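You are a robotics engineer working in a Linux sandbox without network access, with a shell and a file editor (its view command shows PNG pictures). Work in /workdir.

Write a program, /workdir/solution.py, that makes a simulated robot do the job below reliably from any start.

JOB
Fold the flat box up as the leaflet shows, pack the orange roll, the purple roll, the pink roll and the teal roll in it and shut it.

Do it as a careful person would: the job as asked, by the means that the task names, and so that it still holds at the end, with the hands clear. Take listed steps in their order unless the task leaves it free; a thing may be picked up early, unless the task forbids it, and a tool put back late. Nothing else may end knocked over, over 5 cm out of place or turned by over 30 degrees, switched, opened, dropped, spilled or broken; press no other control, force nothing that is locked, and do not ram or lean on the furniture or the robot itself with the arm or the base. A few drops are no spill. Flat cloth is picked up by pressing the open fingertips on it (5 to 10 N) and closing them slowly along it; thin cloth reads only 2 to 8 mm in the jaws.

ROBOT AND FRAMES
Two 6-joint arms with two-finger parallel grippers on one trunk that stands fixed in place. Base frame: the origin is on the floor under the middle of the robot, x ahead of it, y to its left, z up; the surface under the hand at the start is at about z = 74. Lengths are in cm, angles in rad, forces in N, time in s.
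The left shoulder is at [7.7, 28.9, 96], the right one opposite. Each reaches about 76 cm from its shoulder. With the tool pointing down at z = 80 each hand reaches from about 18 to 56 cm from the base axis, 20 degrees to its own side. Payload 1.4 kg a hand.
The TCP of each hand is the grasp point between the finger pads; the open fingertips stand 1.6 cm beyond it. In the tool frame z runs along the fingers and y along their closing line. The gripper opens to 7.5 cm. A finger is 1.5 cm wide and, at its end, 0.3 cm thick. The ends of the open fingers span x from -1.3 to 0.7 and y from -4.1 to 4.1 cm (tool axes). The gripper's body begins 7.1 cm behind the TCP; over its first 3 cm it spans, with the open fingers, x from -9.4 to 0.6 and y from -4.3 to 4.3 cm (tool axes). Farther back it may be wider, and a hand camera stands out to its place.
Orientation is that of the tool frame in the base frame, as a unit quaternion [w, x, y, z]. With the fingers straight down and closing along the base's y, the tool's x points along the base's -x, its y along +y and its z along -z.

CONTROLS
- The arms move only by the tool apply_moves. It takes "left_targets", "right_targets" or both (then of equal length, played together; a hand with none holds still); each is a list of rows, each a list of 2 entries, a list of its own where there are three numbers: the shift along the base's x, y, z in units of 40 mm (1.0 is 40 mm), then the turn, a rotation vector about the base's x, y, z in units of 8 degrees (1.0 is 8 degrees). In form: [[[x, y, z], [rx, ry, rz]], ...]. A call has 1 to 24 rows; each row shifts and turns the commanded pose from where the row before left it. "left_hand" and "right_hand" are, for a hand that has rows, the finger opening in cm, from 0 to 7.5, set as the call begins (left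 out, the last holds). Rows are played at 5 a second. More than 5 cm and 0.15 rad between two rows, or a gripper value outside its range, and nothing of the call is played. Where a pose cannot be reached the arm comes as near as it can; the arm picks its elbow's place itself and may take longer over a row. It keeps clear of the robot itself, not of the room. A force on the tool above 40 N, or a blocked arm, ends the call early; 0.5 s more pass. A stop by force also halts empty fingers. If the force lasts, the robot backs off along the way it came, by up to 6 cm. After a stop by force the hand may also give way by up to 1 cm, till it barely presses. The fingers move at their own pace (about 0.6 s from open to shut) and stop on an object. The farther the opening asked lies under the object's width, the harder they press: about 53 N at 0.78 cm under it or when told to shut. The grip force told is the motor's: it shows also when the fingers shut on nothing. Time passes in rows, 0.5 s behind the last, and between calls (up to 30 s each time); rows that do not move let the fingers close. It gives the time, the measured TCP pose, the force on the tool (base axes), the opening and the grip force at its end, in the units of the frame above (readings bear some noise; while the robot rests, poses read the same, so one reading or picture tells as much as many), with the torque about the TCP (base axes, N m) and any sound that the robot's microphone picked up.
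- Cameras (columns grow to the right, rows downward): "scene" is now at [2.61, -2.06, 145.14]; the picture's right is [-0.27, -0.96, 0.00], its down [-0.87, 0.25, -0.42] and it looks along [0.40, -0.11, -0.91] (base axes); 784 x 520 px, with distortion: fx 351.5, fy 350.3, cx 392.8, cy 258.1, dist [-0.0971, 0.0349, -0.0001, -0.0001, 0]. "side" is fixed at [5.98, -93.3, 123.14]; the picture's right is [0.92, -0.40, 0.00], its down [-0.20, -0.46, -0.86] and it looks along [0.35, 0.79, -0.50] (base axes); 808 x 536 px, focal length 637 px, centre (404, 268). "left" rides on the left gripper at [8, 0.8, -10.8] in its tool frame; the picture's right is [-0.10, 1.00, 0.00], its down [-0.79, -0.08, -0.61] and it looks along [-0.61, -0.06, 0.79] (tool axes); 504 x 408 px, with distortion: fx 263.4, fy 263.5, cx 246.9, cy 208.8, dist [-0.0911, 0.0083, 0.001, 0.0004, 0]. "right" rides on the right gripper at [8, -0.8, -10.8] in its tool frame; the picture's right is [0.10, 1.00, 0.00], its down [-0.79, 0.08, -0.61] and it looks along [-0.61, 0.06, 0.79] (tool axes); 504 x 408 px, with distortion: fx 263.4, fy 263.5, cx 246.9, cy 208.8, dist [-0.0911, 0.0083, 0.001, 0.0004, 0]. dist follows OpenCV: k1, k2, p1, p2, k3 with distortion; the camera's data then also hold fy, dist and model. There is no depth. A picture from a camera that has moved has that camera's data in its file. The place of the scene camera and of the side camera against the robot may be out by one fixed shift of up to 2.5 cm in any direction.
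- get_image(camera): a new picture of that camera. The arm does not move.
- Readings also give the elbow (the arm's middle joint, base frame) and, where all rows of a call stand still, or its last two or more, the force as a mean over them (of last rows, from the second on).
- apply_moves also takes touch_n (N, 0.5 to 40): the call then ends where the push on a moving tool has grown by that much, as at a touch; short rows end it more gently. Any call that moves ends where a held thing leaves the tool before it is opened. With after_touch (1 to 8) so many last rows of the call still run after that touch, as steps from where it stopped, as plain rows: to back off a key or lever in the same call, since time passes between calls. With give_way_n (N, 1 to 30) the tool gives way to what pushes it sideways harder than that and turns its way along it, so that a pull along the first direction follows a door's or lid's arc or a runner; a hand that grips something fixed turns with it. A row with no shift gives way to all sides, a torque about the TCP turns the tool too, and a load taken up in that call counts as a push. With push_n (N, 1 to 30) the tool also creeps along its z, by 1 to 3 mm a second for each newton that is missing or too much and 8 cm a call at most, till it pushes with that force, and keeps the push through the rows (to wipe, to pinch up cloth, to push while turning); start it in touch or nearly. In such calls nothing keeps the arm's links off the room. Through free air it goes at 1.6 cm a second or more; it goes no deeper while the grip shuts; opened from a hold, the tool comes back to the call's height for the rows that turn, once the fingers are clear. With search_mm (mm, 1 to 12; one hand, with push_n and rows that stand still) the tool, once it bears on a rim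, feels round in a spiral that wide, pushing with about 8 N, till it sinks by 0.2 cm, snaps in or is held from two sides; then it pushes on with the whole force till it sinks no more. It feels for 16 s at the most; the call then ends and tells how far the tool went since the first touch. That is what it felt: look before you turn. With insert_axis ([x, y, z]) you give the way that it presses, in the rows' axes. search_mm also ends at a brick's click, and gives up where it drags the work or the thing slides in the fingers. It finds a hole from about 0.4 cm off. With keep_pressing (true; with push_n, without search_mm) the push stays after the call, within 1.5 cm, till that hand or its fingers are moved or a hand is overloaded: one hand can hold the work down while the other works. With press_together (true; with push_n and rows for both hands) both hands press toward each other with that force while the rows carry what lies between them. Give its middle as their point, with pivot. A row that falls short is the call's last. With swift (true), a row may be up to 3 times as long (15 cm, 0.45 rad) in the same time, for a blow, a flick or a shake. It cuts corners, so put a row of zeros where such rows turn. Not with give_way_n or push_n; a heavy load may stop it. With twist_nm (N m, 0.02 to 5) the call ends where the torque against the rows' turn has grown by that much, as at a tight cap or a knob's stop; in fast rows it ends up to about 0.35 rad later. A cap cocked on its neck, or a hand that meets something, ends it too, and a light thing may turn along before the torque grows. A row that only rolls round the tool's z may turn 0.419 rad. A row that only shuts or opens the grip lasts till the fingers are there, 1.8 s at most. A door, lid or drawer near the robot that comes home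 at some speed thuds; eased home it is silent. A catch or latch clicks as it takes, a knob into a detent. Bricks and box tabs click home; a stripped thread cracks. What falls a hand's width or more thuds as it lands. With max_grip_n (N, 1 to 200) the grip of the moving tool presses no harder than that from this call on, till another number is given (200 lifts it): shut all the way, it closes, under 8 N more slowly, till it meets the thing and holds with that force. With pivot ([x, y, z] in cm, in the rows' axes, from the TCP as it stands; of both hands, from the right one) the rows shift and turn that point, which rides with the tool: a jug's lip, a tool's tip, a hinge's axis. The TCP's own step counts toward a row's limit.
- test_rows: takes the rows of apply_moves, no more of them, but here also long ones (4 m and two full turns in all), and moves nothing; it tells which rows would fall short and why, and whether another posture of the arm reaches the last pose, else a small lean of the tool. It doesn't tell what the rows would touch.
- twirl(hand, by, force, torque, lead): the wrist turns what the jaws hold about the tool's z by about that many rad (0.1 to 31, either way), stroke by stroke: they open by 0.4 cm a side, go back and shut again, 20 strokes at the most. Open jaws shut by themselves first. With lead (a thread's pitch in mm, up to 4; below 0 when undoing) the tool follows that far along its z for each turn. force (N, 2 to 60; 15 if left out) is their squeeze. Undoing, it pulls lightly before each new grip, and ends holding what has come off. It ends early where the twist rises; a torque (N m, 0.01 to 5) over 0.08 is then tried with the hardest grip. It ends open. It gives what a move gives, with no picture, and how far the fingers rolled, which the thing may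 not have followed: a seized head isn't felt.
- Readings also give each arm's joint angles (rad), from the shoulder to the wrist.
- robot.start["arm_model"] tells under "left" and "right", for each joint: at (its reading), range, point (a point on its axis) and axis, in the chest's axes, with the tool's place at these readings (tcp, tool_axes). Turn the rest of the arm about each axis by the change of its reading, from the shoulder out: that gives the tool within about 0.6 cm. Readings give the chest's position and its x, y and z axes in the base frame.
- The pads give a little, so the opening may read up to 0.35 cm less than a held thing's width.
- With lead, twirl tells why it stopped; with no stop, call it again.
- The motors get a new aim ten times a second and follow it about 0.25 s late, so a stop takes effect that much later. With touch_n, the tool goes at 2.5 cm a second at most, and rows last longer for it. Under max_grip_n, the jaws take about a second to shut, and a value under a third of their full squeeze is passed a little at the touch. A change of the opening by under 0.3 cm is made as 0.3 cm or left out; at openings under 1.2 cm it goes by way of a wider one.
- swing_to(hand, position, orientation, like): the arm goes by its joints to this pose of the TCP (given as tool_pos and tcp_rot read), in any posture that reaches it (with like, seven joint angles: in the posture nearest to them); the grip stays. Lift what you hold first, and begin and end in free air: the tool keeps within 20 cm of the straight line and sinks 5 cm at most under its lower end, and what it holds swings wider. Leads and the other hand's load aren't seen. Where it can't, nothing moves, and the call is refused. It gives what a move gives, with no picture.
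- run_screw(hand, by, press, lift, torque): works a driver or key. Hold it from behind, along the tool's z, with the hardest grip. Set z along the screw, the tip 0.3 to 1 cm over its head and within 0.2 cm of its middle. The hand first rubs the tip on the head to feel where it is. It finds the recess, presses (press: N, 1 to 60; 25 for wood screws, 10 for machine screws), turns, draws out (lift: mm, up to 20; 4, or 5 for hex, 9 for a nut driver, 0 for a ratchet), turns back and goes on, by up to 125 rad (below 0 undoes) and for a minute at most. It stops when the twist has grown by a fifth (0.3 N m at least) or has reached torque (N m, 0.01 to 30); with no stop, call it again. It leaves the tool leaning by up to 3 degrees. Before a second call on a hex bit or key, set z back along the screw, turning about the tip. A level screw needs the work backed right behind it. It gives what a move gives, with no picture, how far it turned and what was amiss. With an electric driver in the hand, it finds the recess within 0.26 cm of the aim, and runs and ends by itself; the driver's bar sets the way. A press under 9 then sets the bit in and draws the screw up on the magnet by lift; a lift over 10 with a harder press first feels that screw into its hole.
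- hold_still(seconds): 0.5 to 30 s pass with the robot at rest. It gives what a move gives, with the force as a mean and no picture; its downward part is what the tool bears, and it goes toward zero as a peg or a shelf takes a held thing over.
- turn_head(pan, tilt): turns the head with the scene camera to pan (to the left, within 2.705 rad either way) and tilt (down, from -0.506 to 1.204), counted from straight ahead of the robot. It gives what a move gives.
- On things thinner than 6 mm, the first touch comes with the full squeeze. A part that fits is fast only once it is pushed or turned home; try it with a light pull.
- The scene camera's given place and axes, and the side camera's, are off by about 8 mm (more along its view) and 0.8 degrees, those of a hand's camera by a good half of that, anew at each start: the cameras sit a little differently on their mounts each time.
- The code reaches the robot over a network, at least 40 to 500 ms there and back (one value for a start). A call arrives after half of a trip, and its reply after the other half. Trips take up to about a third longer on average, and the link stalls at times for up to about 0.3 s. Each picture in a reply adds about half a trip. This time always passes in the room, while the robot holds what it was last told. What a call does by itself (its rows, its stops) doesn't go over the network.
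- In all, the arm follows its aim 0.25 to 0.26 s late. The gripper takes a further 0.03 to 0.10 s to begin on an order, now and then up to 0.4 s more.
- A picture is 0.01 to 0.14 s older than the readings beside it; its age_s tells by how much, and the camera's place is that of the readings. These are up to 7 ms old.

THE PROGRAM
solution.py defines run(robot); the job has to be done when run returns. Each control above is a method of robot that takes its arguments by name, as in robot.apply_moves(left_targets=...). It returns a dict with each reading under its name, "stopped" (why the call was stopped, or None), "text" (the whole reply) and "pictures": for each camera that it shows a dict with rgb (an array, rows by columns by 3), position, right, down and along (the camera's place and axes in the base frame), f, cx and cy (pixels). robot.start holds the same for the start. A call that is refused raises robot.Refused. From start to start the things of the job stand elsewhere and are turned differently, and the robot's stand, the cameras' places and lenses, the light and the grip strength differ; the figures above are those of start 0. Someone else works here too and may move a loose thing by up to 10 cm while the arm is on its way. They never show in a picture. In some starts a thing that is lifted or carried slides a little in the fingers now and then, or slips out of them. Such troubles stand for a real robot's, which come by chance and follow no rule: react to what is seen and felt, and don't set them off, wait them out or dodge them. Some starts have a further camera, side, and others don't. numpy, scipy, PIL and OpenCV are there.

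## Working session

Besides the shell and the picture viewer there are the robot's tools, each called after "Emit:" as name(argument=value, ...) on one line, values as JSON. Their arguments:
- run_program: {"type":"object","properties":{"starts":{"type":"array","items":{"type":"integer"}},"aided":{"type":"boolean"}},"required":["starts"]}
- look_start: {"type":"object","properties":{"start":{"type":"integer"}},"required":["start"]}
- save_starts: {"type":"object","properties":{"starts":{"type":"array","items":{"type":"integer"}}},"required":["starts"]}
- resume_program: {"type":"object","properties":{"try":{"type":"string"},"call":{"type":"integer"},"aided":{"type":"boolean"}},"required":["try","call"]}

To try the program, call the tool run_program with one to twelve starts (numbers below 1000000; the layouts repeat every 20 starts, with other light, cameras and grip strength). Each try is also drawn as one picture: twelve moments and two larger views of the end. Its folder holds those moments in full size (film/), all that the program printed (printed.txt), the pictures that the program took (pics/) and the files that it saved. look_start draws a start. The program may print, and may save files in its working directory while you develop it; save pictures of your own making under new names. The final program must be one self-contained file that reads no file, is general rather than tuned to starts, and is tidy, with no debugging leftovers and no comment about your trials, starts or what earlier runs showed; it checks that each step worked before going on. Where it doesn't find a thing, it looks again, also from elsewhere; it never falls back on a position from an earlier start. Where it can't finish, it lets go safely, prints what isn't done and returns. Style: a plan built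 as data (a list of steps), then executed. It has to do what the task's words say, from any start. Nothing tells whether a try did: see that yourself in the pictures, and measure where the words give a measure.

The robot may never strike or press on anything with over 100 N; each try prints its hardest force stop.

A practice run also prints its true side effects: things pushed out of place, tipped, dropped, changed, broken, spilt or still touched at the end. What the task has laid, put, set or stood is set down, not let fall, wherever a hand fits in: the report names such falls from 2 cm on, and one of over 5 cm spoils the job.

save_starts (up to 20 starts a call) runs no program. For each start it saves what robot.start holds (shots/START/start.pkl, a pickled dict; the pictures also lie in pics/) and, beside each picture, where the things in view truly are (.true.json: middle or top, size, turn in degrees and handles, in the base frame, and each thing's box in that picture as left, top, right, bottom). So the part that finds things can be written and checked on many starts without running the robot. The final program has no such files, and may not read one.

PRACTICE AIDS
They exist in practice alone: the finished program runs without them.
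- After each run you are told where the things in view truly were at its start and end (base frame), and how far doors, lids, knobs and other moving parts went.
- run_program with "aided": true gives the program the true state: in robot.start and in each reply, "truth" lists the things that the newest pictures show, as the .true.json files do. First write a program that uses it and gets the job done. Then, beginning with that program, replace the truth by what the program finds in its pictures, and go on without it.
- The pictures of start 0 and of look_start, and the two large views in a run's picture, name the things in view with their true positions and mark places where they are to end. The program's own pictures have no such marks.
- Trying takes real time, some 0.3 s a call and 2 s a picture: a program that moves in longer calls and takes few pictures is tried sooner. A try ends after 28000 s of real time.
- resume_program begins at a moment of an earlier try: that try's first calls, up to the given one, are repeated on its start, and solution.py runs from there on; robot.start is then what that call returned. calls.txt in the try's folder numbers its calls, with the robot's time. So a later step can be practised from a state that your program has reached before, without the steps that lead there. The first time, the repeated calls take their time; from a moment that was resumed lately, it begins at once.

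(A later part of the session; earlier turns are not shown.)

```bash
cd /workdir && cat src/f_twist.py src/g_front.py
```

```text
# ---------------------------------------------------------------- folding a raised panel, with the other hand holding the box

BRACING = [(tool(turn(UP, heading) @ X, roll, lean), np.hypot(roll, lean))
           for heading in range(0, 360, 30) for roll in (0, 15, -15, 30, -30, 45, -45) for lean in (0, 20, -20, -40)]


def pinched(box, name, point, way, flip, back=0):
    """The hand with its fingertips round a point of a panel, pointing along way (both as on the flat blank)."""
    R = box.turns[NAMES.index(name)] @ np.c_[np.cross(UP * flip, way), UP * flip, way]
    return placed(box.on(name, point), R, (0, 0, TIP + back))


def brace_pose(robot, arm, spots, partner, press=5, later=()):
    """A pose that presses the shut fingers on one of these spots; None if there is none.

    It keeps clear of the other arm at the joints partner, and also serves with the box as it is to be later.
    """
    if robot.bracing is arm and not later and robot.clearance(arm, arm.goal, 0, touching=NAMES, other=partner) > 0:
        return arm.pose(arm.goal)
    box = robot.box
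    tips = [box.at((*spot, 2 * HALF)[:3]) for spot in spots]
    poses = [placed(tip, R) for tip in tips for R, _ in BRACING]
    p, R = (np.array(part) for part in zip(*poses))
    q = np.array([arm.joints(*pose) for pose in [(p, R), (p + 5 * UP, R)] + [carried((p, R), box, each, "base") for each in later]])
    reach, upright = np.minimum(arm.margin(q).min(0) * 10 - .6, 2), np.tile([1.5 - slant / 50 for _, slant in BRACING], len(tips))
    reach[np.min([arm.pose(joints)[0][:, 0] for joints in q], 0) < SURE_TABLE] = 0
    flat = [name for name, R, gap in zip(NAMES, box.turns, box.distances(tips[0])) if R[2, 2] > cos(15) or gap < 1.5]
    best = 0, None
    for i in np.argsort(-reach - upright):
        if reach[i] > 0 and reach[i] + upright[i] > best[0]:
            room = min(reach[i], robot.clearance(arm, q[:2, i], 0, None, flat, partner, press, -.5).min(),
                       *(robot.clearance(arm, joints, 0, each, flat, False, press, .3) for joints, each in zip(q[2:, i], later)))
            best = max(best, ((room > 0) * (room + upright[i]), poses[i]), key=lambda pair: pair[0])
    return best[1]


def brace(robot, arm, pose, press=5, slant=0):
    """Hold the box down with one hand."""
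    if robot.bracing is arm and np.allclose(pose[0], arm.pose(arm.goal)[0]):
        return
    let_go(robot)
    note("brace", arm.name, ((pose[0] + TIP * pose[1][:, 2] - robot.box.origin) @ robot.box.R).round(1), (pose[1][:, 2] @ robot.box.R).round(1))
    robot.make_way(arm, [pose, lifted(pose, 6)])
    robot.travel(arm, lifted(pose, 5), 0)
    pose = lifted(pose, robot.land(arm, pose))
    held = 0
    try:
        for force in np.r_[np.arange(7, press - 2, 7), press + vec(0, 3, 6, 9)]:
            robot.move(arm, pose, load=wrench((slant - UP) * force, TIP * pose[1][:, 2]), wait=2)
            held = force
            if force >= press and (arm.felt[2] > .75 * press or np.linalg.norm(arm.told[0] - pose[0]) > 7.8):
                break
    except Stopped:     # the arm gives no more in this posture
        for force in np.linspace(0, max(held - 1, 4), 3)[1:]:
            robot.move(arm, pose, load=wrench((slant - UP) * force, TIP * pose[1][:, 2]), wait=1)
    robot.bracing = arm


def let_go(robot):
    arm, robot.bracing = robot.bracing, None
    if arm:
        robot.move(arm, wait=4)
        robot.rise(arm)


def ear_grips(name):
    """Ways to pinch an ear near its end (point, way, flip), each with the angle at which the inner finger meets the side."""
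    side, end = np.sign(PANELS[name][1])
    out, depth = 4.05 if end > 0 else 3.65, 1.75
    for slant in (0, -12, 12, -25, -35):
        way = vec(-side * cos(slant), end * sin(slant), 0)
        for flip in (1, -1):
            edge_slant = slant + 45 * (np.cross(UP * flip, way)[1] * end > 0)
            room = out - .55 - depth * np.tan(np.radians(edge_slant))
            yield (vec(side * (12.07 - depth), end * (8.3 + out), 0), way, flip), min(180 - np.degrees(np.arctan2(.9, room)), 165)


def on_ear(box, name, grip, angle, back=None):
    """The hand that holds an ear at an angle; with back, it is astride the ear as that stands, so far above it."""
    pose = pinched(box.folded({PANELS[name][0]: 90, name: angle}), name, *grip)
    return pose if back is None else placed(box.on(name, grip[0]), pose[1], (0, 0, TIP + back))


def plan_ear(robot, name):
    box, wall, side = robot.box, PANELS[name][0], np.sign(PANELS[name][1][0])
    rest = box.angles[name]

    def span(arm, grip, most):
        angles = np.arange(most, rest - 1, -7.)[::-1]
        q = joints_of(arm, [on_ear(box, name, grip, a) for a in angles] + [on_ear(box, name, grip, a, 6) for a in angles[:5]])
        room = np.minimum(arm.margin(q) * 10 - .6, robot.clearance(arm, q, 3, None, [name, wall], False) - .5)
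        for first in np.flatnonzero(np.minimum(room[:5], room[len(angles):]) > 0)[:1]:
            angles = angles[first:first + np.argmax(np.r_[room[first:len(angles)], -1] < 0)]
            if springs_back_to(angles[-1]) > max(rest + 2, 70):
                yield angles[-1] - first - 4 * abs(grip[1][1]) - 3 * (robot.bracing is arm), arm, grip, angles

    spots = [(-6 * side, 15.5), (0, 15.5), (-6 * side, 11), (-5 * side, -5), (-5 * side, -18)]
    options = [option for arm in robot.arms.values() for grip, most in ear_grips(name) for option in span(arm, grip, most)]
    for _, arm, grip, angles in sorted(options, key=lambda option: -option[0])[:8]:
        poses = [on_ear(box, name, grip, angles[0], 6), lifted(on_ear(box, name, grip, 90), 4)]
        hold = brace_pose(robot, robot.other(arm), spots, joints_of(arm, poses + [on_ear(box, name, grip, a) for a in angles[::-3]]))
        if hold is not None:
            return (angles[-1] - 125) / (32 if "back" in name else 22), (arm, grip, angles, hold)
    return 0, None


def fold_ear(robot, name):
    """Pinch an ear from above and turn it until it nearly lies on its side wall; it springs back to about a right angle."""
    arm, grip, angles, hold = planned(robot, plan_ear, name)

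    def pose(angle, back=None):
        return on_ear(robot.box, name, grip, angle, back)

    note("ear", name, arm.name, *grip, angles[[0, -1]])
    brace(robot, robot.other(arm), hold)
    robot.travel(arm, pose(angles[0], 6), 5.5)
    robot.look(arm.name)
    robot.move(arm, pose(angles[0], 3), step=1, wait=1)
    robot.settle(arm, .25)
    robot.move(arm, pose(angles[0], 0), step=.7, wait=1)
    robot.move(arm, pose(angles[0]), step=.5, grip=0, squeeze=200, wait=4)
    if not arm.pinches():
        raise Failed(f"the fingers missed the {name}")
    axis, done = robot.box.folded({PANELS[name][0]: 90}).crease(name)[1], 1
    while done < len(angles) and arm.felt[3:] @ -axis < 25:
        stop = max(min(done + 7, len(angles) - 3), done + 1)
        robot.move(arm, *map(pose, angles[done:stop]), swing=8, load=np.r_[0, 0, 0, 4 * axis], wait=1)
        done = stop
    rest = max(robot.box.angles[name], springs_back_to(angles[done - 1]))
    robot.box = robot.box.folded({name: rest})
    robot.move(arm, *map(pose, np.linspace(angles[done - 1], rest, 11)), pose(rest, 0), swing=8, wait=1)
    robot.move(arm, grip=3, wait=3)
    robot.move(arm, pose(rest, 3.5), step=1.2)


# ---------------------------------------------------------------- rolling the front wall over the ears

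FRONT = ["front wall", "wall top", "inner wall"]
WALL_TOP = 4.22

# The outer finger holds the front wall while the inner one comes over it. Each row: the wall's angle, how far up it
# the outer fingertip is, the hand's roll, its opening, and the outward force and the torque that it exerts.
UNDER = vec(17, 3.1, -45, WIDE, 0, 0)
LIFTING = np.array([(47, 3.0, -49, WIDE, -4, 20), (66, 3.0, -54, WIDE, -5, 20), (85, 2.9, -58, WIDE, -5.5, 20),
                    (88, 2.7, -66, 6.6, -4, 14), (89, 2.7, -66, 5.8, -4, 14), (90, 2.7, -66, 5.0, -4, 14), (90, 2.7, -64, 4.3, -4, 14)])
ROLLING = np.array([(90, 2.7, -52, 3.7, -3, 12), (89, 2.7, -38, 3.5, -2, 12), (88, 2.7, -26, 3.4, -1, 12),
                    (88, 2.7, -16, 3.2, 0, 10), (88, 2.2, -5, 3.0, 0, 8)])
CLOSING = np.array([(89, 2.1, 0, opening, -1, 8) for opening in (2.9, 2.5, 2.1, 1.7, 1.35)])
SHEARING = np.array([(90, 2.1, roll, 1 + roll / 30, -1, 8 + 5 * roll) for roll in (0, 4, 8, 12)])


CLOSED, LIFTED = vec(6, 47, 12), vec(52, 48, 0)     # the three creases as the edge is taken, and with the wall raised


def base_hold(robot, arm, poses, press, ys):
    """Where the other hand can press the base down, out of the way of these poses; None if nowhere."""
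    holds = (brace_pose(robot, robot.other(arm), [(x, y) for x in (0, -3, 3)], joints_of(arm, poses), press) for y in ys)
    return next((hold for hold in holds if hold is not None), None)


def front_cuts(robot):
    return [cut for cut in sections(robot, FRONT) if cut.arm.name == "left"]


def curled(roll):
    return vec(9, roll + 71, 10)


def plan_raise(robot):
    rolls = np.arange(10, 31, 5)

    def pose(cut, angles, back=0):
        return cut.pinch(angles, angles.sum() - 90, pinch_depth(cut, -25), back)[0]

    def rate(cut):
        poses = [cut.pinch(cut.rests, -25, pinch_depth(cut, -25), back)[0] for back in (6, 0)] + [pose(cut, LIFTED)]
        rooms = np.minimum.accumulate(cut.room(poses + [pose(cut, curled(roll)) for roll in rolls], 4, 0, NAMES))[3:]
        cut.most = rolls[rooms > 0].max(initial=0)
        return cut.most and (cut.most + 15 - abs(cut.lean) / 3 - abs(cut.along)) / 32

    rating, cut = best_of(front_cuts(robot), rate)
    poses = [pose(cut, CLOSED, 7), pose(cut, curled(cut.most)), pose(cut, LIFTED), pose(cut, LIFTED, 5)]
    hold = base_hold(robot, cut.arm, poses, 20, (0, -2, -4, -6)) if rating > 0 else None
    return rating * (hold is not None), (cut, hold)


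def raise_front(robot):
    """Pinch the inner wall's lifted edge, crease the wall top by it, and then the front wall."""
    cut, hold = planned(robot, plan_raise)
    arm, deep, over = cut.arm, pinch_depth(cut, -25), curled(cut.most)
    note("raise", arm.name, cut.along, cut.lean, cut.flip, cut.most, round(deep, 1))
    brace(robot, robot.other(arm), hold, 20, .15 * robot.box.R[:, 1])
    take_edge(robot, cut, -25, deep, CLOSED, 0)

    def bend(angles, force, twist):
        """How much higher than planned the hand stays."""
        goal = cut.pinch(angles, angles.sum() - 90, deep)[0]
        if arm.margin(arm.joints(*goal)) <= 0:
            return 0
        robot.move(arm, goal, step=.5, swing=5, load=cut.load(goal, cut.corners(angles)[1], force, twist), wait=2)
        return arm.now[0][2] - goal[0][2]

    push = 1.5
    for angles in *np.linspace(CLOSED, over, 6), over:
        push = np.clip(push + 3 * bend(angles, (-5, -push), 20), 1.5, 7)
    eased = vec(12, 60, 3)
    bend(eased, (0, 3), 5)
    for angles in np.linspace(eased, LIFTED, 4)[1:]:
        bend(angles, 4.8 * heading(angles[0] + 90), 0)
    rests = np.maximum(cut.rests, springs_back_to(np.maximum(over, LIFTED)))
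    bend(rests, (0, 0), 0)
    robot.move(arm, grip=4, wait=3)
    robot.move(arm, cut.pinch(rests, rests.sum() - 90, deep, 5)[0], step=1.2)
    robot.box = robot.box.folded(dict(zip(FRONT, rests)))


def on_front(cut, angle, height, roll, opening, *_, back=0):
    """The hand with its outer finger against the front wall."""
    tip = height * heading(angle) + HALF * heading(angle - 90)
    corner = (WIDTH["front wall"] + .2) * heading(angle) + HALF * heading(angle - 90)
    tip = tip + heading(roll) * max(0, (corner - tip) @ heading(roll))
    return cut.pose(tip, roll, opening / 2, back)


def plan_roll(robot):
    def poses(cut):
        return [on_front(cut, *UNDER, back=6)] + [on_front(cut, *stage) for stage in (UNDER, *LIFTING, *ROLLING, *SHEARING[::3])]

    def rate(cut):
        room = cut.room(poses(cut), 5, 8, NAMES).min()
        return (room > 0) * (min(room, 1) + 2 - abs(cut.lean) / 20 - abs(cut.along) / 5) / 1.8

    rating, cut = best_of(front_cuts(robot), rate)
    hold = base_hold(robot, cut.arm, poses(cut)[::3] + poses(cut)[-1:], 20, (0, -2, -4, -6)) if rating > 0 else None
    return rating * (hold is not None), (cut, hold)


def roll_front(robot):
    """Raise the front wall with one finger, turn the inner wall down with the other and squeeze the tabs home."""
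    cut, hold = planned(robot, plan_roll)
    arm = cut.arm
    note("roll", arm.name, cut.along, cut.lean, cut.flip)
    brace(robot, robot.other(arm), hold, 20, .15 * robot.box.R[:, 1])
    robot.travel(arm, on_front(cut, *UNDER, back=6), WIDE)
    robot.look(arm.name)
    cut.aim()
    robot.move(arm, on_front(cut, *UNDER), step=1, wait=1)
    robot.settle(arm, .25)
    robot.box = robot.box.folded({"front wall": 50, "wall top": 50, "inner wall": 40})
    inward = 0

    def go(stage, push=0, **options):
        """Go to a stage with a downward push; how far outward and upward of it the hand stays."""
        trace(stage, round(inward, 1), round(push, 1))
        goal = on_front(cut, *stage)
        load = cut.load(goal, (0, 0), (stage[4] - 1.5 * inward, -push), stage[5] + 5 * inward)
        try:
            robot.move(arm, goal, step=.5, swing=4, load=load, **{"grip": stage[3], "squeeze": 200, "wait": 1, **options})
        except Stopped:
            pass
        error = arm.now[0] - goal[0] + TIP * (arm.now[1] - goal[1])[:, 2]
        return error @ cut.out, error[2]

    for stage in LIFTING:
        for _ in range(3):
            out = go(stage)[0]
            if stage[0] < 80 or out < .35:
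                break
            inward = min(inward + min(out, 1), 2)
        if out > 1.5 and stage[0] > 80:
            raise Failed("the front wall does not rise")
    push = 0
    for stage in ROLLING:
        for _ in range(9 if stage[1] < 2.5 else 2):
            up = go(stage, push)[1]
            if up < .3:
                break
            push = min(push + min(3 * up, 2.5), 22)
    if up > .6:
        raise Failed("the inner wall does not go down")
    push, inward = push / 2 * (up > -1), 0
    for stage in CLOSING:
        for _ in range(3):
            up = go(stage, push)[1]
            push = np.clip(push + np.clip(2 * up, -2, 2), -2, 15)
            if up < .4:
                break
    for stage in SHEARING:
        go(stage, 4, grip=0, squeeze=22, wait=2 if stage[2] else 5)
    robot.move(arm, grip=3, load=arm.load * [1, 1, 1, 0, 0, 0], wait=3)
    robot.move(arm, wait=2)
    robot.rise(arm, 6)
    let_go(robot)
    robot.box = robot.box.folded(dict.fromkeys(FRONT + ["far side", "near side", "far front ear", "near front ear"], 89))
    return arm


def on_wall_top(box, R):
    return placed(box.at((0, 8.2, WALL_TOP + .1)), R)


def plan_press(robot):
    def rate(option):
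        arm, lean, R = option
        room = merit(robot, arm, [lifted(on_wall_top(robot.box, R), by) for by in (0, 5)], other=False, press=15)
        return min(room, 1) * (1.5 - abs(lean) / 40 - .3 * (arm.name == "left"))

    return best_of([(arm, lean, tool(robot.box.R[:, 0], 0, lean, flip))
                    for arm in robot.arms.values() for lean in (0, -15, 15) for flip in (1, -1)], rate)


def press_home(robot):
    """Press on the wall top with both fingertips until the inner wall's tabs are home in their slots."""
    arm, _, R = planned(robot, plan_press)
    robot.make_way(arm, [lifted(on_wall_top(robot.box, R), by) for by in (0, 5)])
    robot.travel(arm, lifted(on_wall_top(robot.box, R), 5), WIDE)
    robot.look(arm.name)
    pose = on_wall_top(robot.box, R)
    robot.move(arm, lifted(pose, 1), wait=1)
    robot.settle(arm, .2)
    pose = lifted(pose, robot.land(arm, pose))
    for force in (5, 10, 15, 20, 24, 28):
        robot.move(arm, pose, load=wrench(-UP * force, TIP * R[:, 2]), wait=1)
    robot.move(arm, wait=4)
    robot.rise(arm)
    return arm
```

```bash
cd /workdir && cat devbot.py common.py e42.py e48.py show.sh
```

```text
# ======== dev harness
import pickle,glob,sys,traceback
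np.set_printoptions(precision=2,suppress=True,linewidth=200)
TRUE={'left side':'far side','right side':'near side','left front ear':'far front ear','right front ear':'near front ear','left back ear':'far back ear','right back ear':'near back ear','left lid wing':'far wing','right lid wing':'near wing','lid flap':'flap'}
class Api:
    def __init__(s,r): s.r=r; s.start=r.start; s.T={}; s.n=0; s.t=r.start['time_s']; s.see(r.start); s.ex=None; s.keys=set()
    def see(s,o):
        s.fresh=set()
        for t in o.get('truth') or []:
            n=t['name'].replace('flat box ',''); n=TRUE.get(n,n); s.T[n]=t; s.fresh.add(n)
    def __getattr__(s,name):
        if name=='Refused': return s.r.Refused
        def f(**k):
            s.k=k; o=getattr(s.r,name)(**k); s.n+=1; s.see(o); s.t=o.get('time_s',s.t); s.o=o
            if o.get('stopped'): note('STOP',s.n,o['stopped'][:110])
            ex=[l for l in o['text'].split('\n') if l.split(':')[0] not in o and l.strip()] if name=='apply_moves' else s.ex
            if ex and ex!=s.ex: note('TEXT',s.n,[l[:200] for l in ex[:3]])
            s.ex=ex
            for key in o:
                if key not in s.start and key not in('stopped','text','truth','heard','taken') and 'stop' not in key and 'mean' not in key and 'allow' not in key and (key not in s.keys or 'reach' in key): s.keys.add(key); note('KEY',s.n,key,str(o[key])[:200])
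            if o.get('heard'): note('HEARD',s.n,o['heard'])
            return o
        return f
HIST={}
def save(r,tag=''):
    st=dict(arms={h:{k:v for k,v in a.__dict__.items() if k!='first_view'} for h,a in r.arms.items()},box=r.box and (r.box.place,r.box.angles),rest={k:v for k,v in r.__dict__.items() if k not in('api','arms','box','seen','bracing','carrying')},bracing=r.bracing and r.bracing.name,n=r.api.n,T=r.api.T)
    HIST[r.api.t]=pickle.dumps(st); pickle.dump(HIST,open('state.pkl','wb'))
def boot(robot):
    if robot.start['time_s']==0: r=Robot(Api(robot))
    else:
        r=Robot.__new__(Robot); r.api=Api(robot); r.arms={h:Arm.__new__(Arm) for h in HANDS}
        H=pickle.load(open(glob.glob(f'/workdir/runs/{RESUME}*/state.pkl')[0],'rb')); HIST.update({t:v for t,v in H.items() if t<=robot.start['time_s']+.7})
        st=pickle.loads(HIST[max(HIST)]); assert abs(max(HIST)-robot.start['time_s'])<1.5,(max(HIST),robot.start['time_s'])
        for h,a in st['arms'].items(): r.arms[h].__dict__.update({'unsure':False,**a})
        r.clicks=0; r.carrying=None; r.found_at=30; r.box=st['box'] and Box(*st['box']); r.__dict__.update(st['rest']); r.bracing=r.arms.get(st.get('bracing')); r.api.n=st['n']; r.api.T={**st['T'],**r.api.T}
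    globals()["CUR"]=r; return r
def truebox(r):
    T=r.api.T; b=T['flat box']
    return Box([*b['centre'][:2],(b['yaw']+360)%360-180],{n:T[n]['now'] if n in T else 0. for n in NAMES[1:]})
def say(r,tag,arm=None,parts=(),extra=''):
    T=r.api.T; out=f'{r.api.n} {tag}:'
    if arm:
        p,R=arm.now; g=arm.pose(arm.goal)
        out+=f' dp{((p-g[0])@r.box.R).round(1)} dr{(np.degrees(rotation_vector(R@g[1].T))@r.box.R).round(0)} F{(arm.felt[:3]@r.box.R).round(0)} o{arm.opening:.2f} g{arm.squeeze:.0f}'
    out+=' | '+' '.join(f"{n}={T[n]['now']:.0f}{'' if n in r.api.fresh else '*'}/{r.box.angles[n]:.0f}" for n in parts if n in T)
    if 'flat box' in T: b=truebox(r); out+=f" B{b.place[:2]}{b.place[2]:.0f}/{r.box.place.round(1)}"
    print(out,extra)
def looked(r,camera,fit,tries):
    if globals().get('MOCK'): return
    trace('look',camera,f'{fit.agree}/{fit.count}',V(fit.change[:3]),V(np.degrees(fit.change[3:])),[round(t[0]) for t in tries]); snap(r,fit)
    if 'flat box' in r.api.T:
        d={k:v for k,v in fit.view.__dict__.items() if k not in('brown','light','rgb')}
        pickle.dump((d,fit.box.place,fit.box.angles,truebox(r).angles,r.api.fresh),open(f'look_{r.api.n:04d}.pkl','wb'))
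SAID={}
def check(r,tag):
    if 'flat box' in r.api.T and r.box and not globals().get('MOCK'):
        t=truebox(r); now={n:f'{t.angles[n]:.0f}/{r.box.angles[n]:.0f}' for n in SHORT}
        ch=[n for n in SHORT if np.abs(np.array([t.angles[n],r.box.angles[n]])-SAID.get(n,0)).max()>2.5]; SAID.update({n:np.array([t.angles[n],r.box.angles[n]]) for n in ch})
        note(r.api.n,tag,*(SHORT[n]+now[n] for n in ch),'B'+V(t.place,0),'d'+V(t.place-r.box.place))
    else: note(r.api.n,tag,r.box and V(r.box.place,0))
SHORT={'far side':'fs','near side':'ns','far front ear':'ffe','near front ear':'nfe','far back ear':'fbe','near back ear':'nbe','front wall':'fw','wall top':'wt','inner wall':'iw','back wall':'bw','lid':'lid','far wing':'fwg','near wing':'nwg','flap':'flap'}
_take=Robot.take; LAST={}
def V(v,d=1): return ','.join(f'{x:.{d}f}'.replace('-0.0','0.0') if d else str(int(round(x))) for x in v)
def take(r,reply):
    _take(r,reply); api=r.api; fr=[f for f in traceback.extract_stack()[:-1] if f.name not in('play','move','<module>')][-1]
    out=f'{api.n} {fr.name}:{fr.lineno}'; B=r.box.R if r.box else np.eye(3)
    for h,a in r.arms.items():
        if h+'_targets' in api.k or api.k.get('hand')==h:
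            p,R=a.now; g=a.pose(a.goal)
            out+=f' {h[0].upper()}{len(api.k.get(h+"_targets",[]))} e{V((p+TIP*R[:,2]-g[0]-TIP*g[1][:,2])@B)} r{V(np.degrees(rotation_vector(R@g[1].T))@B,0)} F{V(a.felt[:3]@B,0)} T{V(a.felt[3:]@B,0)} o{a.opening:.1f}g{a.squeeze:.0f}'
            d=np.linalg.norm(a.told[0]-a.reading[0])
            if d>6: out+=f' d{d:.0f}/{np.linalg.norm(rotation_vector(a.told[1]@a.reading[1].T)):.2f}/{np.abs(a.joints(*a.told)-a.joints(*a.reading)).max():.2f}'
    ch=[n for n in SHORT if n in api.T and abs(api.T[n]['now']-LAST.get(n,0))>.9]; LAST.update({n:api.T[n]['now'] for n in ch})
    out+=' | '+' '.join(f'{SHORT[n]}{LAST[n]:.0f}' for n in ch)
    if 'flat box' in api.T:
        b=np.r_[truebox(r).place,api.T['flat box']['centre'][2]-74.1]
        if np.abs((b-LAST.get('b',0))*[1,1,.3,1.5]).max()>.25: out+=' B'+V(b[:3+(b[3]>.15)]); LAST['b']=b
    open('log.txt','a').write(out+'\n'); return reply
Robot.take=take
def note(*a): print(*a,file=open('notes.txt','a')); print('#',*a,file=open('log.txt','a'))
def snap(r,fit,name=None):
    view,box=fit.view,fit.box
    s=1.3; im=cv2.resize(view.rgb[:,:,::-1],None,fx=s,fy=s); P,N,O=card_edges(view,box)
    if len(P):
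        off,ok=edge_offsets(view,P,N,3)
        for u,o,k in zip(view.project(P),off,ok): cv2.circle(im,tuple(int(v) for v in (u+.5)*s),1,(0,255,0) if k and abs(o)<1.5 else (0,0,255),-1)
    cv2.imwrite(f'fit_{r.api.n:04d}{name or ""}.jpg',im)
def trace(*a): print('#',*a,file=open('log.txt','a'))
TT={}
def T1(cut,roll,total=None,slipped=0):
    r,arm=cut.robot,cut.arm
    if 'flat box' not in r.api.T: TT['o'].append(f'| {roll:.0f}:{total} o{arm.opening:.2f} g{arm.squeeze:.0f} F{arm.felt[2]:.0f}'); return
    t=truebox(r); d=(t.place-TT.setdefault('b',t.place))[:2]
    TT['o'].append(f'| {roll:.0f}:{"+".join("%.0f"%t.angles[n] for n in cut.chain)} o{arm.opening:.1f} g{arm.squeeze:.0f} F{arm.felt[:3]@cut.out:.0f},{arm.felt[2]:.0f}'+(f' c{arm.felt[3:]@cut.axis/max(arm.felt[2],5):.0f}' if total is None else '')+(f' b{d@cut.out[:2]:.1f}' if np.abs(d).max()>.15 else ''))
def T0(cut,roll,S): TT.clear(); TT['o']=[f'S{S}']; T1(cut,roll)
def T2(cut,reached): note('FOLD',SHORT[cut.chain[-1]],f'{cut.rests.sum():.0f}>{reached:.0f}','est %.0f'%sum(cut.robot.box.angles[n] for n in cut.chain),'rest',*("%.0f"%truebox(cut.robot).angles[n] for n in cut.chain if 'flat box' in cut.robot.api.T),*TT['o'])
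def run(robot):
    import time
    r=boot(robot)
    for k in range(getattr(r,'step',0),len(PLAN)):
        r.step=k; save(r); t=time.time()
        note('==',k,PLAN[k][0],'call',r.api.n)
        if k==globals().get('UNTIL'): return
        try: ok=attempt(r,*PLAN[k])
        except Exception: note(traceback.format_exc()); print(traceback.format_exc()[-600:]); return
        check(r,f'done {time.time()-t:.0f}s')
        if not ok: print('Not done from step',k,PLAN[k][0]); break
    else: print('all done')
    try: clear_hands(r)
    except Failed as e: print(e)
RESUME=""
RESUME=""; UNTIL=6
#!/bin/bash
awk -v a=$2 -v b=$3 '$1!="#"{p=($1>=a && $1<=b)} p{print}' /workdir/runs/$1*/log.txt | sed -E 's/ T[-0-9,]+//g; s/stopped in row/row/; s/; the commanded.*//' | cut -c1-${W:-150}
```

```bash
cd /workdir && cp -r src old/src_ctx19 && cat ed.py && cat t32.py && cat src/h_lid.py src/g_pack.py
```

```text
def sub(f,a,b,n=1):
    f=f if '/' in f or f.endswith('.py') else [x for x in __import__('glob').glob('/workdir/src/'+f+'*.py')][0]
    s=open(f).read(); assert s.count(a)>=1,(f,a); assert n==0 or s.count(a)==1,('many',f,a); open(f,'w').write(s.replace(a,b))
def cut(f,a,b,new):
    "replace from the start of a up to the start of b"
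    f=f if '/' in f or f.endswith('.py') else [x for x in __import__('glob').glob('/workdir/src/'+f+'*.py')][0]
    s=open(f).read(); assert s.count(a)==1,(f,a,s.count(a)); i=s.index(a); j=s.index(b,i) if b else len(s); open(f,'w').write(s[:i]+new+s[j:])
from t29 import *
r=layout(11); arm=r.arms['right']; arm.offset*=0
for name in ('far side','near side'):
  for x in (31,35,39):
    for y in (-16,-22,-28,-34):
        out=f'{name} x{x} y{y}: '
        for h in (10,-5,-20,-35):
            r.box=Box((x,y,h)).folded({name:75}); best=[]
            for lean in (0,):
              for flip in (1,-1):
                cut=Section(r,arm,[name],0,lean,flip); roll,op,th=cut.grip(128,4.8,2.35); pose=cut.thumbed(roll,op,th); q=arm.joints(*pose)
                if arm.margin(q)>0:
                    g=arm.give(q,cut.load(pose,th,(-5,-18))); best.append((arm.lead(q,cut.load(pose,th,(-5,-18))),np.abs(g).max()))
            out+=(' %4.1f/%.2f'%min(best) if best else '    -     ')
        print(out)


# ---------------------------------------------------------------- the back wall and the lid
# The lid has no catch. The flap is creased only so far that it still springs against the inner wall, which holds the lid.

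LID_CREASE, FLAP_CREASE = -12.58, -28.85
AJAR, TUCKING, CAGE = 60, 70, 4.5
STYLES = [(lean, flip) for lean in range(-40, 41, 10) for flip in (1, -1)]


FLAP_OVER, FLAP_REST = vec(100), vec(58)


def flap_grip(cut):
    """The roll with which the flap's edge is taken, and how deep."""
    roll = np.clip(cut.rests[0] - 40, -25, 0)
    return roll, pinch_depth(cut, roll)


def lid_lifting(cut, depth, most, back=0):
    """The poses of a hand that holds the flap, as the back wall rises to the angle most."""
    box, pose = cut.robot.box, cut.pinch(FLAP_REST, FLAP_REST[0] - 90, depth, back)[0]
    return [carried(pose, box, box.folded({"back wall": wall, "lid": min(wall / 2, 12)}), "lid") for wall in np.arange(0, most + 1, 7.)]


def plan_back(robot):
    cuts = [cut for cut in sections(robot, ["flap"]) if cut.arm.name == "right"]
    roll, depth = flap_grip(cuts[0])

    def rate(cut):
        poses = [cut.pinch(cut.rests, roll, depth, back)[0] for back in (6, 0)] + [cut.pinch(FLAP_OVER, FLAP_OVER[0] - 90, depth)[0]]
        rooms = [cut.room(poses + lid_lifting(cut, depth, 63, back), 3, also=family("back wall")) for back in (0, 4)]
        cut.most = 7 * (np.argmax(np.r_[np.min(rooms, 0), -1] < 0) - 4)
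        return cut.most - abs(cut.lean) / 4 - abs(cut.along)

    _, cut = best_of(cuts, rate)
    for most in range(cut.most, 42, -7):
        poses = lid_lifting(cut, depth, most)[::-2] + lid_lifting(cut, depth, most - 28, 4)[-1:]
        hold = base_hold(robot, cut.arm, poses, 8, (1, 4))
        if hold is not None:
            return (most - 35) / 20, (cut, most, hold)
    return 0, None


def raise_back(robot):
    """Pinch the flap's raised edge, crease the flap, and stand the lid and the back wall up by it."""
    cut, most, hold = planned(robot, plan_back)
    arm, (roll, depth) = cut.arm, flap_grip(cut)
    note("back", arm.name, cut.along, cut.lean, cut.flip, most, round(depth, 1))
    brace(robot, robot.other(arm), hold, 8)
    take_edge(robot, cut, roll, depth, vec(90 + roll), 3)
    steer(robot, cut, vec(90 + roll), FLAP_OVER, depth, 3, wait=2)
    steer(robot, cut, FLAP_OVER, FLAP_REST, depth, 0)
    path, away = lid_lifting(cut, depth, most), lid_lifting(cut, depth, most, 4)
    for i in range(0, len(path), 4):
        robot.move(arm, *path[i:i + 4], swing=4, wait=1)
    wall = springs_back_to(most) - 5
    back = int(wall / 7)
    robot.move(arm, *path[:back - 1:-1], swing=4, wait=1)
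    robot.move(arm, grip=3, wait=3)
    robot.move(arm, away[back], step=1.2)
    robot.box = robot.box.folded({"flap": 50, "back wall": wall - 3, "lid": 1})
    let_go(robot)
    return arm


def on_lid(box, wall, lid, along, roll, lean, flip, gap=0):
    """The open hand behind the lid with its front fingertip along from the lid's crease, and the load that closes the lid."""
    box = box.folded({"back wall": wall, "lid": lid})
    gap += max(0, (WIDTH["lid"] - along) * np.tan(np.radians(110 - wall - lid - roll)))
    tip = box.on("lid", (0, LID_CREASE - along, -HALF - gap))
    pose = placed(tip, tool(box.R[:, 1], roll, lean, flip), (.55 * np.sign(lean * flip), flip * (WIDE / 2 + HALF), TIP))
    return pose, wrench(box.turns[NAMES.index("lid")][:, 2] * 18 / along * (wall > 85), tip - pose[0])


def astride_back(lid):
    """The wall's and the lid's angles, the front fingertip's place and the roll, with the rear fingertip on the back wall."""
    alongs = np.arange(4, 9, .02)
    spans = vec(.2, 1.4) + alongs[:, None] * heading(90 - lid) + HALF * heading(180 - lid)
    i = np.abs(np.linalg.norm(spans, axis=1) - WIDE - HALF).argmin()
    return 90, lid, alongs[i], np.degrees(np.arctan2(spans[i, 1], spans[i, 0]))


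def on_corner(box, lid, flap, depth, lean, flip, gap=0, opening=CAGE):
    """The hand round the lid's front corner: one fingertip on the lid, the other against the flap, depth lower down."""
    tilt = np.degrees(np.arcsin(depth / opening))
    down = (depth - HALF + HALF * cos(flap)) / sin(flap)
    past = max(down - WIDTH["flap"], 0)
    out = (down - past) * cos(flap) + HALF * sin(flap) - past * sin(flap) * sin(tilt) / cos(tilt)
    tip = box.folded({"lid": lid + 90 - box.angles["back wall"]}).on("lid", (0, FLAP_CREASE - out - gap, depth - HALF))
    return placed(tip, tool(-box.R[:, 1], tilt + lid - 90, lean, flip), (.55 * np.sign(lean * flip), -flip * opening / 2, TIP))


def lid_stages(box):
    """The stages of the hand that brings the lid down, from just behind where the lid is."""
    wall, lid = (box.angles[name] for name in ("back wall", "lid"))
    first = min(lid, 10)
    stages = [(a, first, np.interp(a + first, (15, 45), (15.2, 14)), 35) for a in np.linspace(min(wall, 60) - 5, 88, 7)]
    stages += [(90, a, np.interp(a, (12, 50), (14, 5.5)), 33) for a in np.linspace(first + 6, 52, 8)] + [astride_back(AJAR)]
    return [stage for stage in stages if stage[0] + stage[1] > min(wall + lid, 110) - 20]


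def sweep(box, style):
    stages = lid_stages(box)
    p, R = on_lid(box, *stages[0], *style, .5)[0]
    p = p + UP * max(0, TABLE + 1 - (p + R @ vec(0, -style[1] * WIDE / 2, TIP))[2])
    return [(p - 5 * R[:, 2], R), (p, R)] + [on_lid(box, *stage, *style)[0] for stage in stages[1:]]


def tucking_poses(box, style):
    ready = on_corner(box, AJAR + 2, box.angles["flap"], 2.5, *style, .6)
    stages = (TUCKING, 55, 1.6), (TUCKING, 110, 2.4), (85, 120, 1.2), (90, 90, -.1)
    return [lifted(ready, 2.5)] + [on_corner(box, *stage, *style) for stage in stages]


def plan_tuck(robot, backer):
    """The style of the left hand that tucks the flap in, while the right arm is at the joints backer."""
    arm, shut = robot.arms["left"], robot.box.folded({"back wall": 90, "lid": 90})

    def rate(style):
        poses = tucking_poses(robot.box.folded({"back wall": 90}), style)
        room = min(merit(robot, arm, poses, CAGE, box=shut, other=False), merit(robot, arm, poses[:4], CAGE, box=shut, other=backer[None]))
        return min(room, 1) * (1.8 - abs(style[0]) / 50)

    return best_of(STYLES, rate)


def plan_lid(robot):
    arm, helper, box = robot.arms["right"], robot.arms["left"], robot.box
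    rating, style = best_of(STYLES, lambda s: min(1, merit(robot, arm, sweep(box, s), other=False)) * (1.8 - abs(s[0]) / 50))
    q, later = joints_of(arm, sweep(box, style)[::-3]), [box.folded({"back wall": 90, "lid": a}) for a in (45, AJAR, AJAR + 8)]
    rating = rating if rating <= 0 else min(rating, plan_tuck(robot, q[0])[0])
    hold = brace_pose(robot, helper, [(x, 8.3, WALL_TOP) for x in (0, -4, 4)], q, 10, later) if rating > 0 else None
    return rating * (hold is not None), (style, hold)


def lower_lid(robot):
    """With the left hand holding the box, the right one stands the back wall up and brings the lid most of the way down."""
    arm, helper = robot.arms["right"], robot.arms["left"]
    style, hold = planned(robot, plan_lid)
    note("shut", style)
    brace(robot, helper, hold, 10, -.2 * robot.box.R[:, 1])
    wall, lid = (robot.box.angles[name] for name in ("back wall", "lid"))
    if wall + lid < 60:
        robot.travel(arm, placed(robot.box.at((0, -26, 19)), tool(robot.box.R[:, 1], 25, *style)), WIDE)
        robot.look(arm.name, {"back wall": (wall - 20, wall + 15), "lid": (lid - 12, lid + 12)})
    robot.travel(arm, sweep(robot.box, style)[0], WIDE)
    robot.move(arm, sweep(robot.box, style)[1], step=1, wait=1)
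    for stage in lid_stages(robot.box)[1:]:
        pose, load = on_lid(robot.box, *stage, *style)
        trace(np.round(stage))
        robot.move(arm, pose, load=load, step=.8, wait=1)
    robot.move(arm, (pose[0] + .5 * robot.box.R[:, 1], pose[1]), load=load + wrench(robot.box.R[:, 1]), wait=3)
    robot.box = robot.box.folded({"back wall": 90, "lid": AJAR + 2})
    robot.bracing = None
    robot.move(helper, wait=3)
    p, R = helper.pose(helper.goal)
    robot.move(helper, (p + robot.box.R @ vec(0, 1, 1.5), R), (p + robot.box.R @ vec(0, 4, 3), R), step=1)


def tuck_flap(robot, style, beyond):
    """The left hand pushes the flap under the lid and lowers it in behind the inner wall, while the right one backs the box."""
    backer, arm = robot.arms["right"], robot.arms["left"]
    flap, forward = robot.box.angles["flap"], robot.box.R[:, 1]
    robot.move(arm, lifted(on_corner(robot.box, robot.box.angles["lid"], flap, 2.3, *style, .6), .5), step=.8, wait=1)
    robot.settle(arm, .35, 2)
    backing = backer.pose(backer.goal)[1] @ vec(0, 0, TIP) - forward * WIDE / 2
    front, rear = (vec(0, side * style[1] * CAGE / 2, TIP) for side in (-1, 1))

    def go(lid, flap, depth, gap, push, press):
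        """How far short of its aim the front fingertip stays, and how far above its aim the rear one."""
        trace(round(lid), round(flap), depth, round(push, 1), round(press, 1))
        goal = on_corner(robot.box, lid, flap, depth, *style, gap)
        inward, down = robot.box.folded({"lid": lid}).turns[NAMES.index("lid")].T[1:]
        loads = {"left": wrench(push * inward, goal[1] @ front) + wrench(press * down, goal[1] @ rear),
                 "right": wrench(.7 * push * forward, backing)}
        robot.play({"left": np.linspace(arm.goal, arm.joints(*goal), 5)[1:], "right": [backer.goal]}, loads=loads, wait=1)
        shift, swing = arm.now[0] - goal[0], arm.now[1] - goal[1]
        return -(shift + swing @ front) @ inward, (shift + swing @ rear)[2]

    push, press = 1.5, 0
    go(TUCKING, flap, 1.6, .6, 0, 0)
    for angle, depth, gap in ((flap + 15, 2, 0), (85, 2.3, -beyond / 2), (100, 2.4, -beyond)):
        for _ in range(5):
            short, high = go(TUCKING, angle, depth, gap, push, press)
            push = np.clip(push + np.clip(3 * short, -1.5, 1.5), 0, 11)
            press = np.clip(press + np.clip(1.5 * high, -1, 1), -4, 3)
            if short < .25:
                break
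    for lid, depth, more in ((77, 2.4, 1), (81, 2.3, 2), (85, 1.2, 5)):
        go(lid, 100, depth, -beyond, push, press + more)
    go(85, 90, 1.2, 1, 0, 1)
    robot.rise(arm, 7)
    robot.box = robot.box.folded({"lid": 84, "flap": 96})


def shut_lid(robot):
    arm = robot.arms["left"]
    lower_lid(robot)
    rating, style = plan_tuck(robot, robot.arms["right"].goal)
    if rating <= 0:
        raise Failed("no way to tuck the flap in")
    for beyond in (.3, .7, 1.1, 1.5, None):
        robot.travel(arm, tucking_poses(robot.box, style)[0], CAGE)
        robot.look(arm.name, {"lid": (AJAR - 10, 92), "flap": (25, 100)}, 1)
        check(robot, f"tuck {style}")
        if robot.box.angles["back wall"] + robot.box.angles["lid"] > 165:
            break
        if beyond is None:
            raise Failed("the flap does not go in")
        tuck_flap(robot, style, beyond)
    robot.move(robot.arms["right"], wait=2)
    robot.rise(robot.arms["right"], 8)
    pose = on_corner(robot.box.folded({"back wall": 90}), 90, 90, -.1, *style, .55)
    robot.move(arm, lifted(pose, 2.5), step=1, wait=1)
    robot.settle(arm, .3, 2)
    for force in (3, 7, 11):
        robot.move(arm, pose, step=.6, load=wrench(-UP * force, TIP * pose[1][:, 2]), wait=2)
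    robot.move(arm, wait=4)
    robot.rise(arm, 8)
    robot.box = robot.box.folded({"back wall": 90, "lid": 90, "flap": 88})


# ---------------------------------------------------------------- packing the rolls

SPOTS = {"orange": (-3.3, -3.3), "purple": (3.3, -3.3), "teal": (3.3, 3.3), "pink": (-3.3, 3.3)}
ON_ROLL, OVER_WALLS = vec(-.35, 0, TIP - .8), 5.5

# Points on a finger's lower part: x, distance beyond the pad, z (tool axes).
FINGER_POINTS = np.array([(x, y, z) for z, edge, thick in ((1.7, -.7, .28), (1, -1.4, .38), (0, -2.1, .55), (-1, -2.8, .75),
                                                            (-2, -3.5, 1.15), (-3.5, -4.5, 1.75), (-5, -5.8, 2.35))
                          for x in np.linspace(edge, .55, 5) for y in (0, thick)])


def on_roll(middle, heading, lean):
    return placed(vec(*middle[:2], ROLL_FLOOR + 1.45), tool(turn(UP, heading) @ X, 0, lean), ON_ROLL)


def grasp_ratings(robot, arm, colour, middle, lean, opening):
    """For each heading of the jaws, how well the hand takes a roll at this place."""
    poses = [on_roll(middle, heading, lean) for heading in range(0, 360, 15)]
    q = np.array([joints_of(arm, [lifted(pose, by) for pose in poses]) for by in (0, OVER_WALLS)])
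    finger = FINGER_POINTS + Y * opening / 2
    points = np.array([p + np.vstack([finger, finger * [1, -1, 1]]) @ R.T for p, R in poses])
    gaps = [robot.box.distances(points)[..., 1:].min(-1)]
    gaps += [cylinder_distance(points, place, ROLL_RADIUS, ROLL_FLOOR + ROLL_HEIGHT) for name, place in robot.rolls.items() if name != colour]
    room = robot.clearance(arm, q, opening, touching=NAMES + ["rolls"], other=False).min(0)
    return np.min([arm.margin(q).min(0) * 10 - .5, room, 2 * np.min(gaps, (0, 2)) - .3, np.full(len(poses), 1.8)], 0)


def plan_carry(robot, colour):
    """The arm, the lean and the two headings that take a roll to its place in the box."""
    options = []
    for arm in robot.arms.values():
        for lean in range(-35, 36, 7):
            takes = grasp_ratings(robot, arm, colour, robot.rolls[colour], lean, WIDE)
            puts = grasp_ratings(robot, arm, colour, robot.box.at((*SPOTS[colour], 0)), lean, 6.4)
            room = min(takes.max(), puts.max())
            headings = [15 * ratings.argmax() for ratings in (takes, puts)]
            options.append((min(room * 2, room + 2 - abs(lean) / 35 + .3 * (arm.name == "left")), (arm, lean, *headings)))
    return max(options, key=lambda option: option[0])


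def see_rolls(robot, view):
    """Note where the rolls are that show in a picture, and name them."""
    found = {colour: find_roll(view, colour) for colour in SPOTS}
    found = {colour: place for colour, place in found.items() if place is not None}
    robot.rolls.update(found)
    return found


def see_packed(robot, view):
    """Note which of the rolls in a picture lie at their places, clear of where the lid's wings and flap come down."""
    for colour, place in see_rolls(robot, view).items():
        place, leeway = robot.box.local(place), .5 * (colour in robot.packed)
        robot.packed.discard(colour)
        if np.abs(place).max() < 4.3 + leeway and np.linalg.norm(place - SPOTS[colour]) < 1.8 + leeway:
            robot.packed.add(colour)


def holds_roll(arm):
    return abs(arm.opening + .2 - 2 * ROLL_RADIUS) < .7


def set_down(robot, arm, pose):
    robot.move(arm, lifted(pose, OVER_WALLS - .5), lifted(pose, 2.9), step=.6, wait=1)
    robot.settle(arm, .3)
    robot.move(arm, lifted(pose, -.4), step=.5, wait=3)
    robot.move(arm, grip=6.4, wait=4)
    robot.carrying = None
    robot.rise(arm, OVER_WALLS)


def carry(robot, colour):
    """Take a roll across its rim and set it down at its place in the box."""
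    arm, lean, taking, putting = planned(robot, plan_carry, colour)
    note("pack", colour, arm.name, lean, taking, putting)
    expected, spot = robot.rolls[colour], vec(*SPOTS[colour], 0)
    robot.make_way(arm, [lifted(on_roll(*where, lean), 3) for where in ((expected, taking), (robot.box.at(spot), putting))])
    robot.travel(arm, lifted(on_roll(expected, taking, lean), OVER_WALLS), WIDE)
    if colour not in see_rolls(robot, robot.view(arm.name)) or np.linalg.norm(robot.rolls[colour] - expected) > 3:
        raise Failed(f"the {colour} roll is not where it was")
    grasp = on_roll(robot.rolls[colour], taking, lean)
    robot.move(arm, lifted(grasp, 2.6), step=1, wait=1)
    robot.settle(arm, .35)
    robot.move(arm, grasp, step=.6, wait=2)
    robot.move(arm, grip=0, squeeze=20, wait=6)
    if not holds_roll(arm):
        raise Failed(f"the fingers missed the {colour} roll")
    robot.carrying = arm, grasp
    del robot.rolls[colour]
    robot.rise(arm, OVER_WALLS)
    robot.travel(arm, lifted(on_roll(robot.box.at(spot), putting, lean), OVER_WALLS))
    if not holds_roll(arm):
        raise Failed(f"the {colour} roll slipped")
    view = robot.view(arm.name)
    p, R = arm.now
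    held = p + R @ ON_ROLL
    seen = find_roll(view, colour, held[2] - 1.45)
    askew = np.zeros(2) if seen is None else R[:2, 0] * np.clip((seen - held[:2]) @ R[:2, 0], -1.2, 1.2)
    trace("askew", askew, seen is None)
    robot.look(arm.name, view=view)
    set_down(robot, arm, on_roll(robot.box.at(spot)[:2] - askew, putting, lean))
    robot.move(arm, wait=1)
    see_packed(robot, robot.look(arm.name))
```

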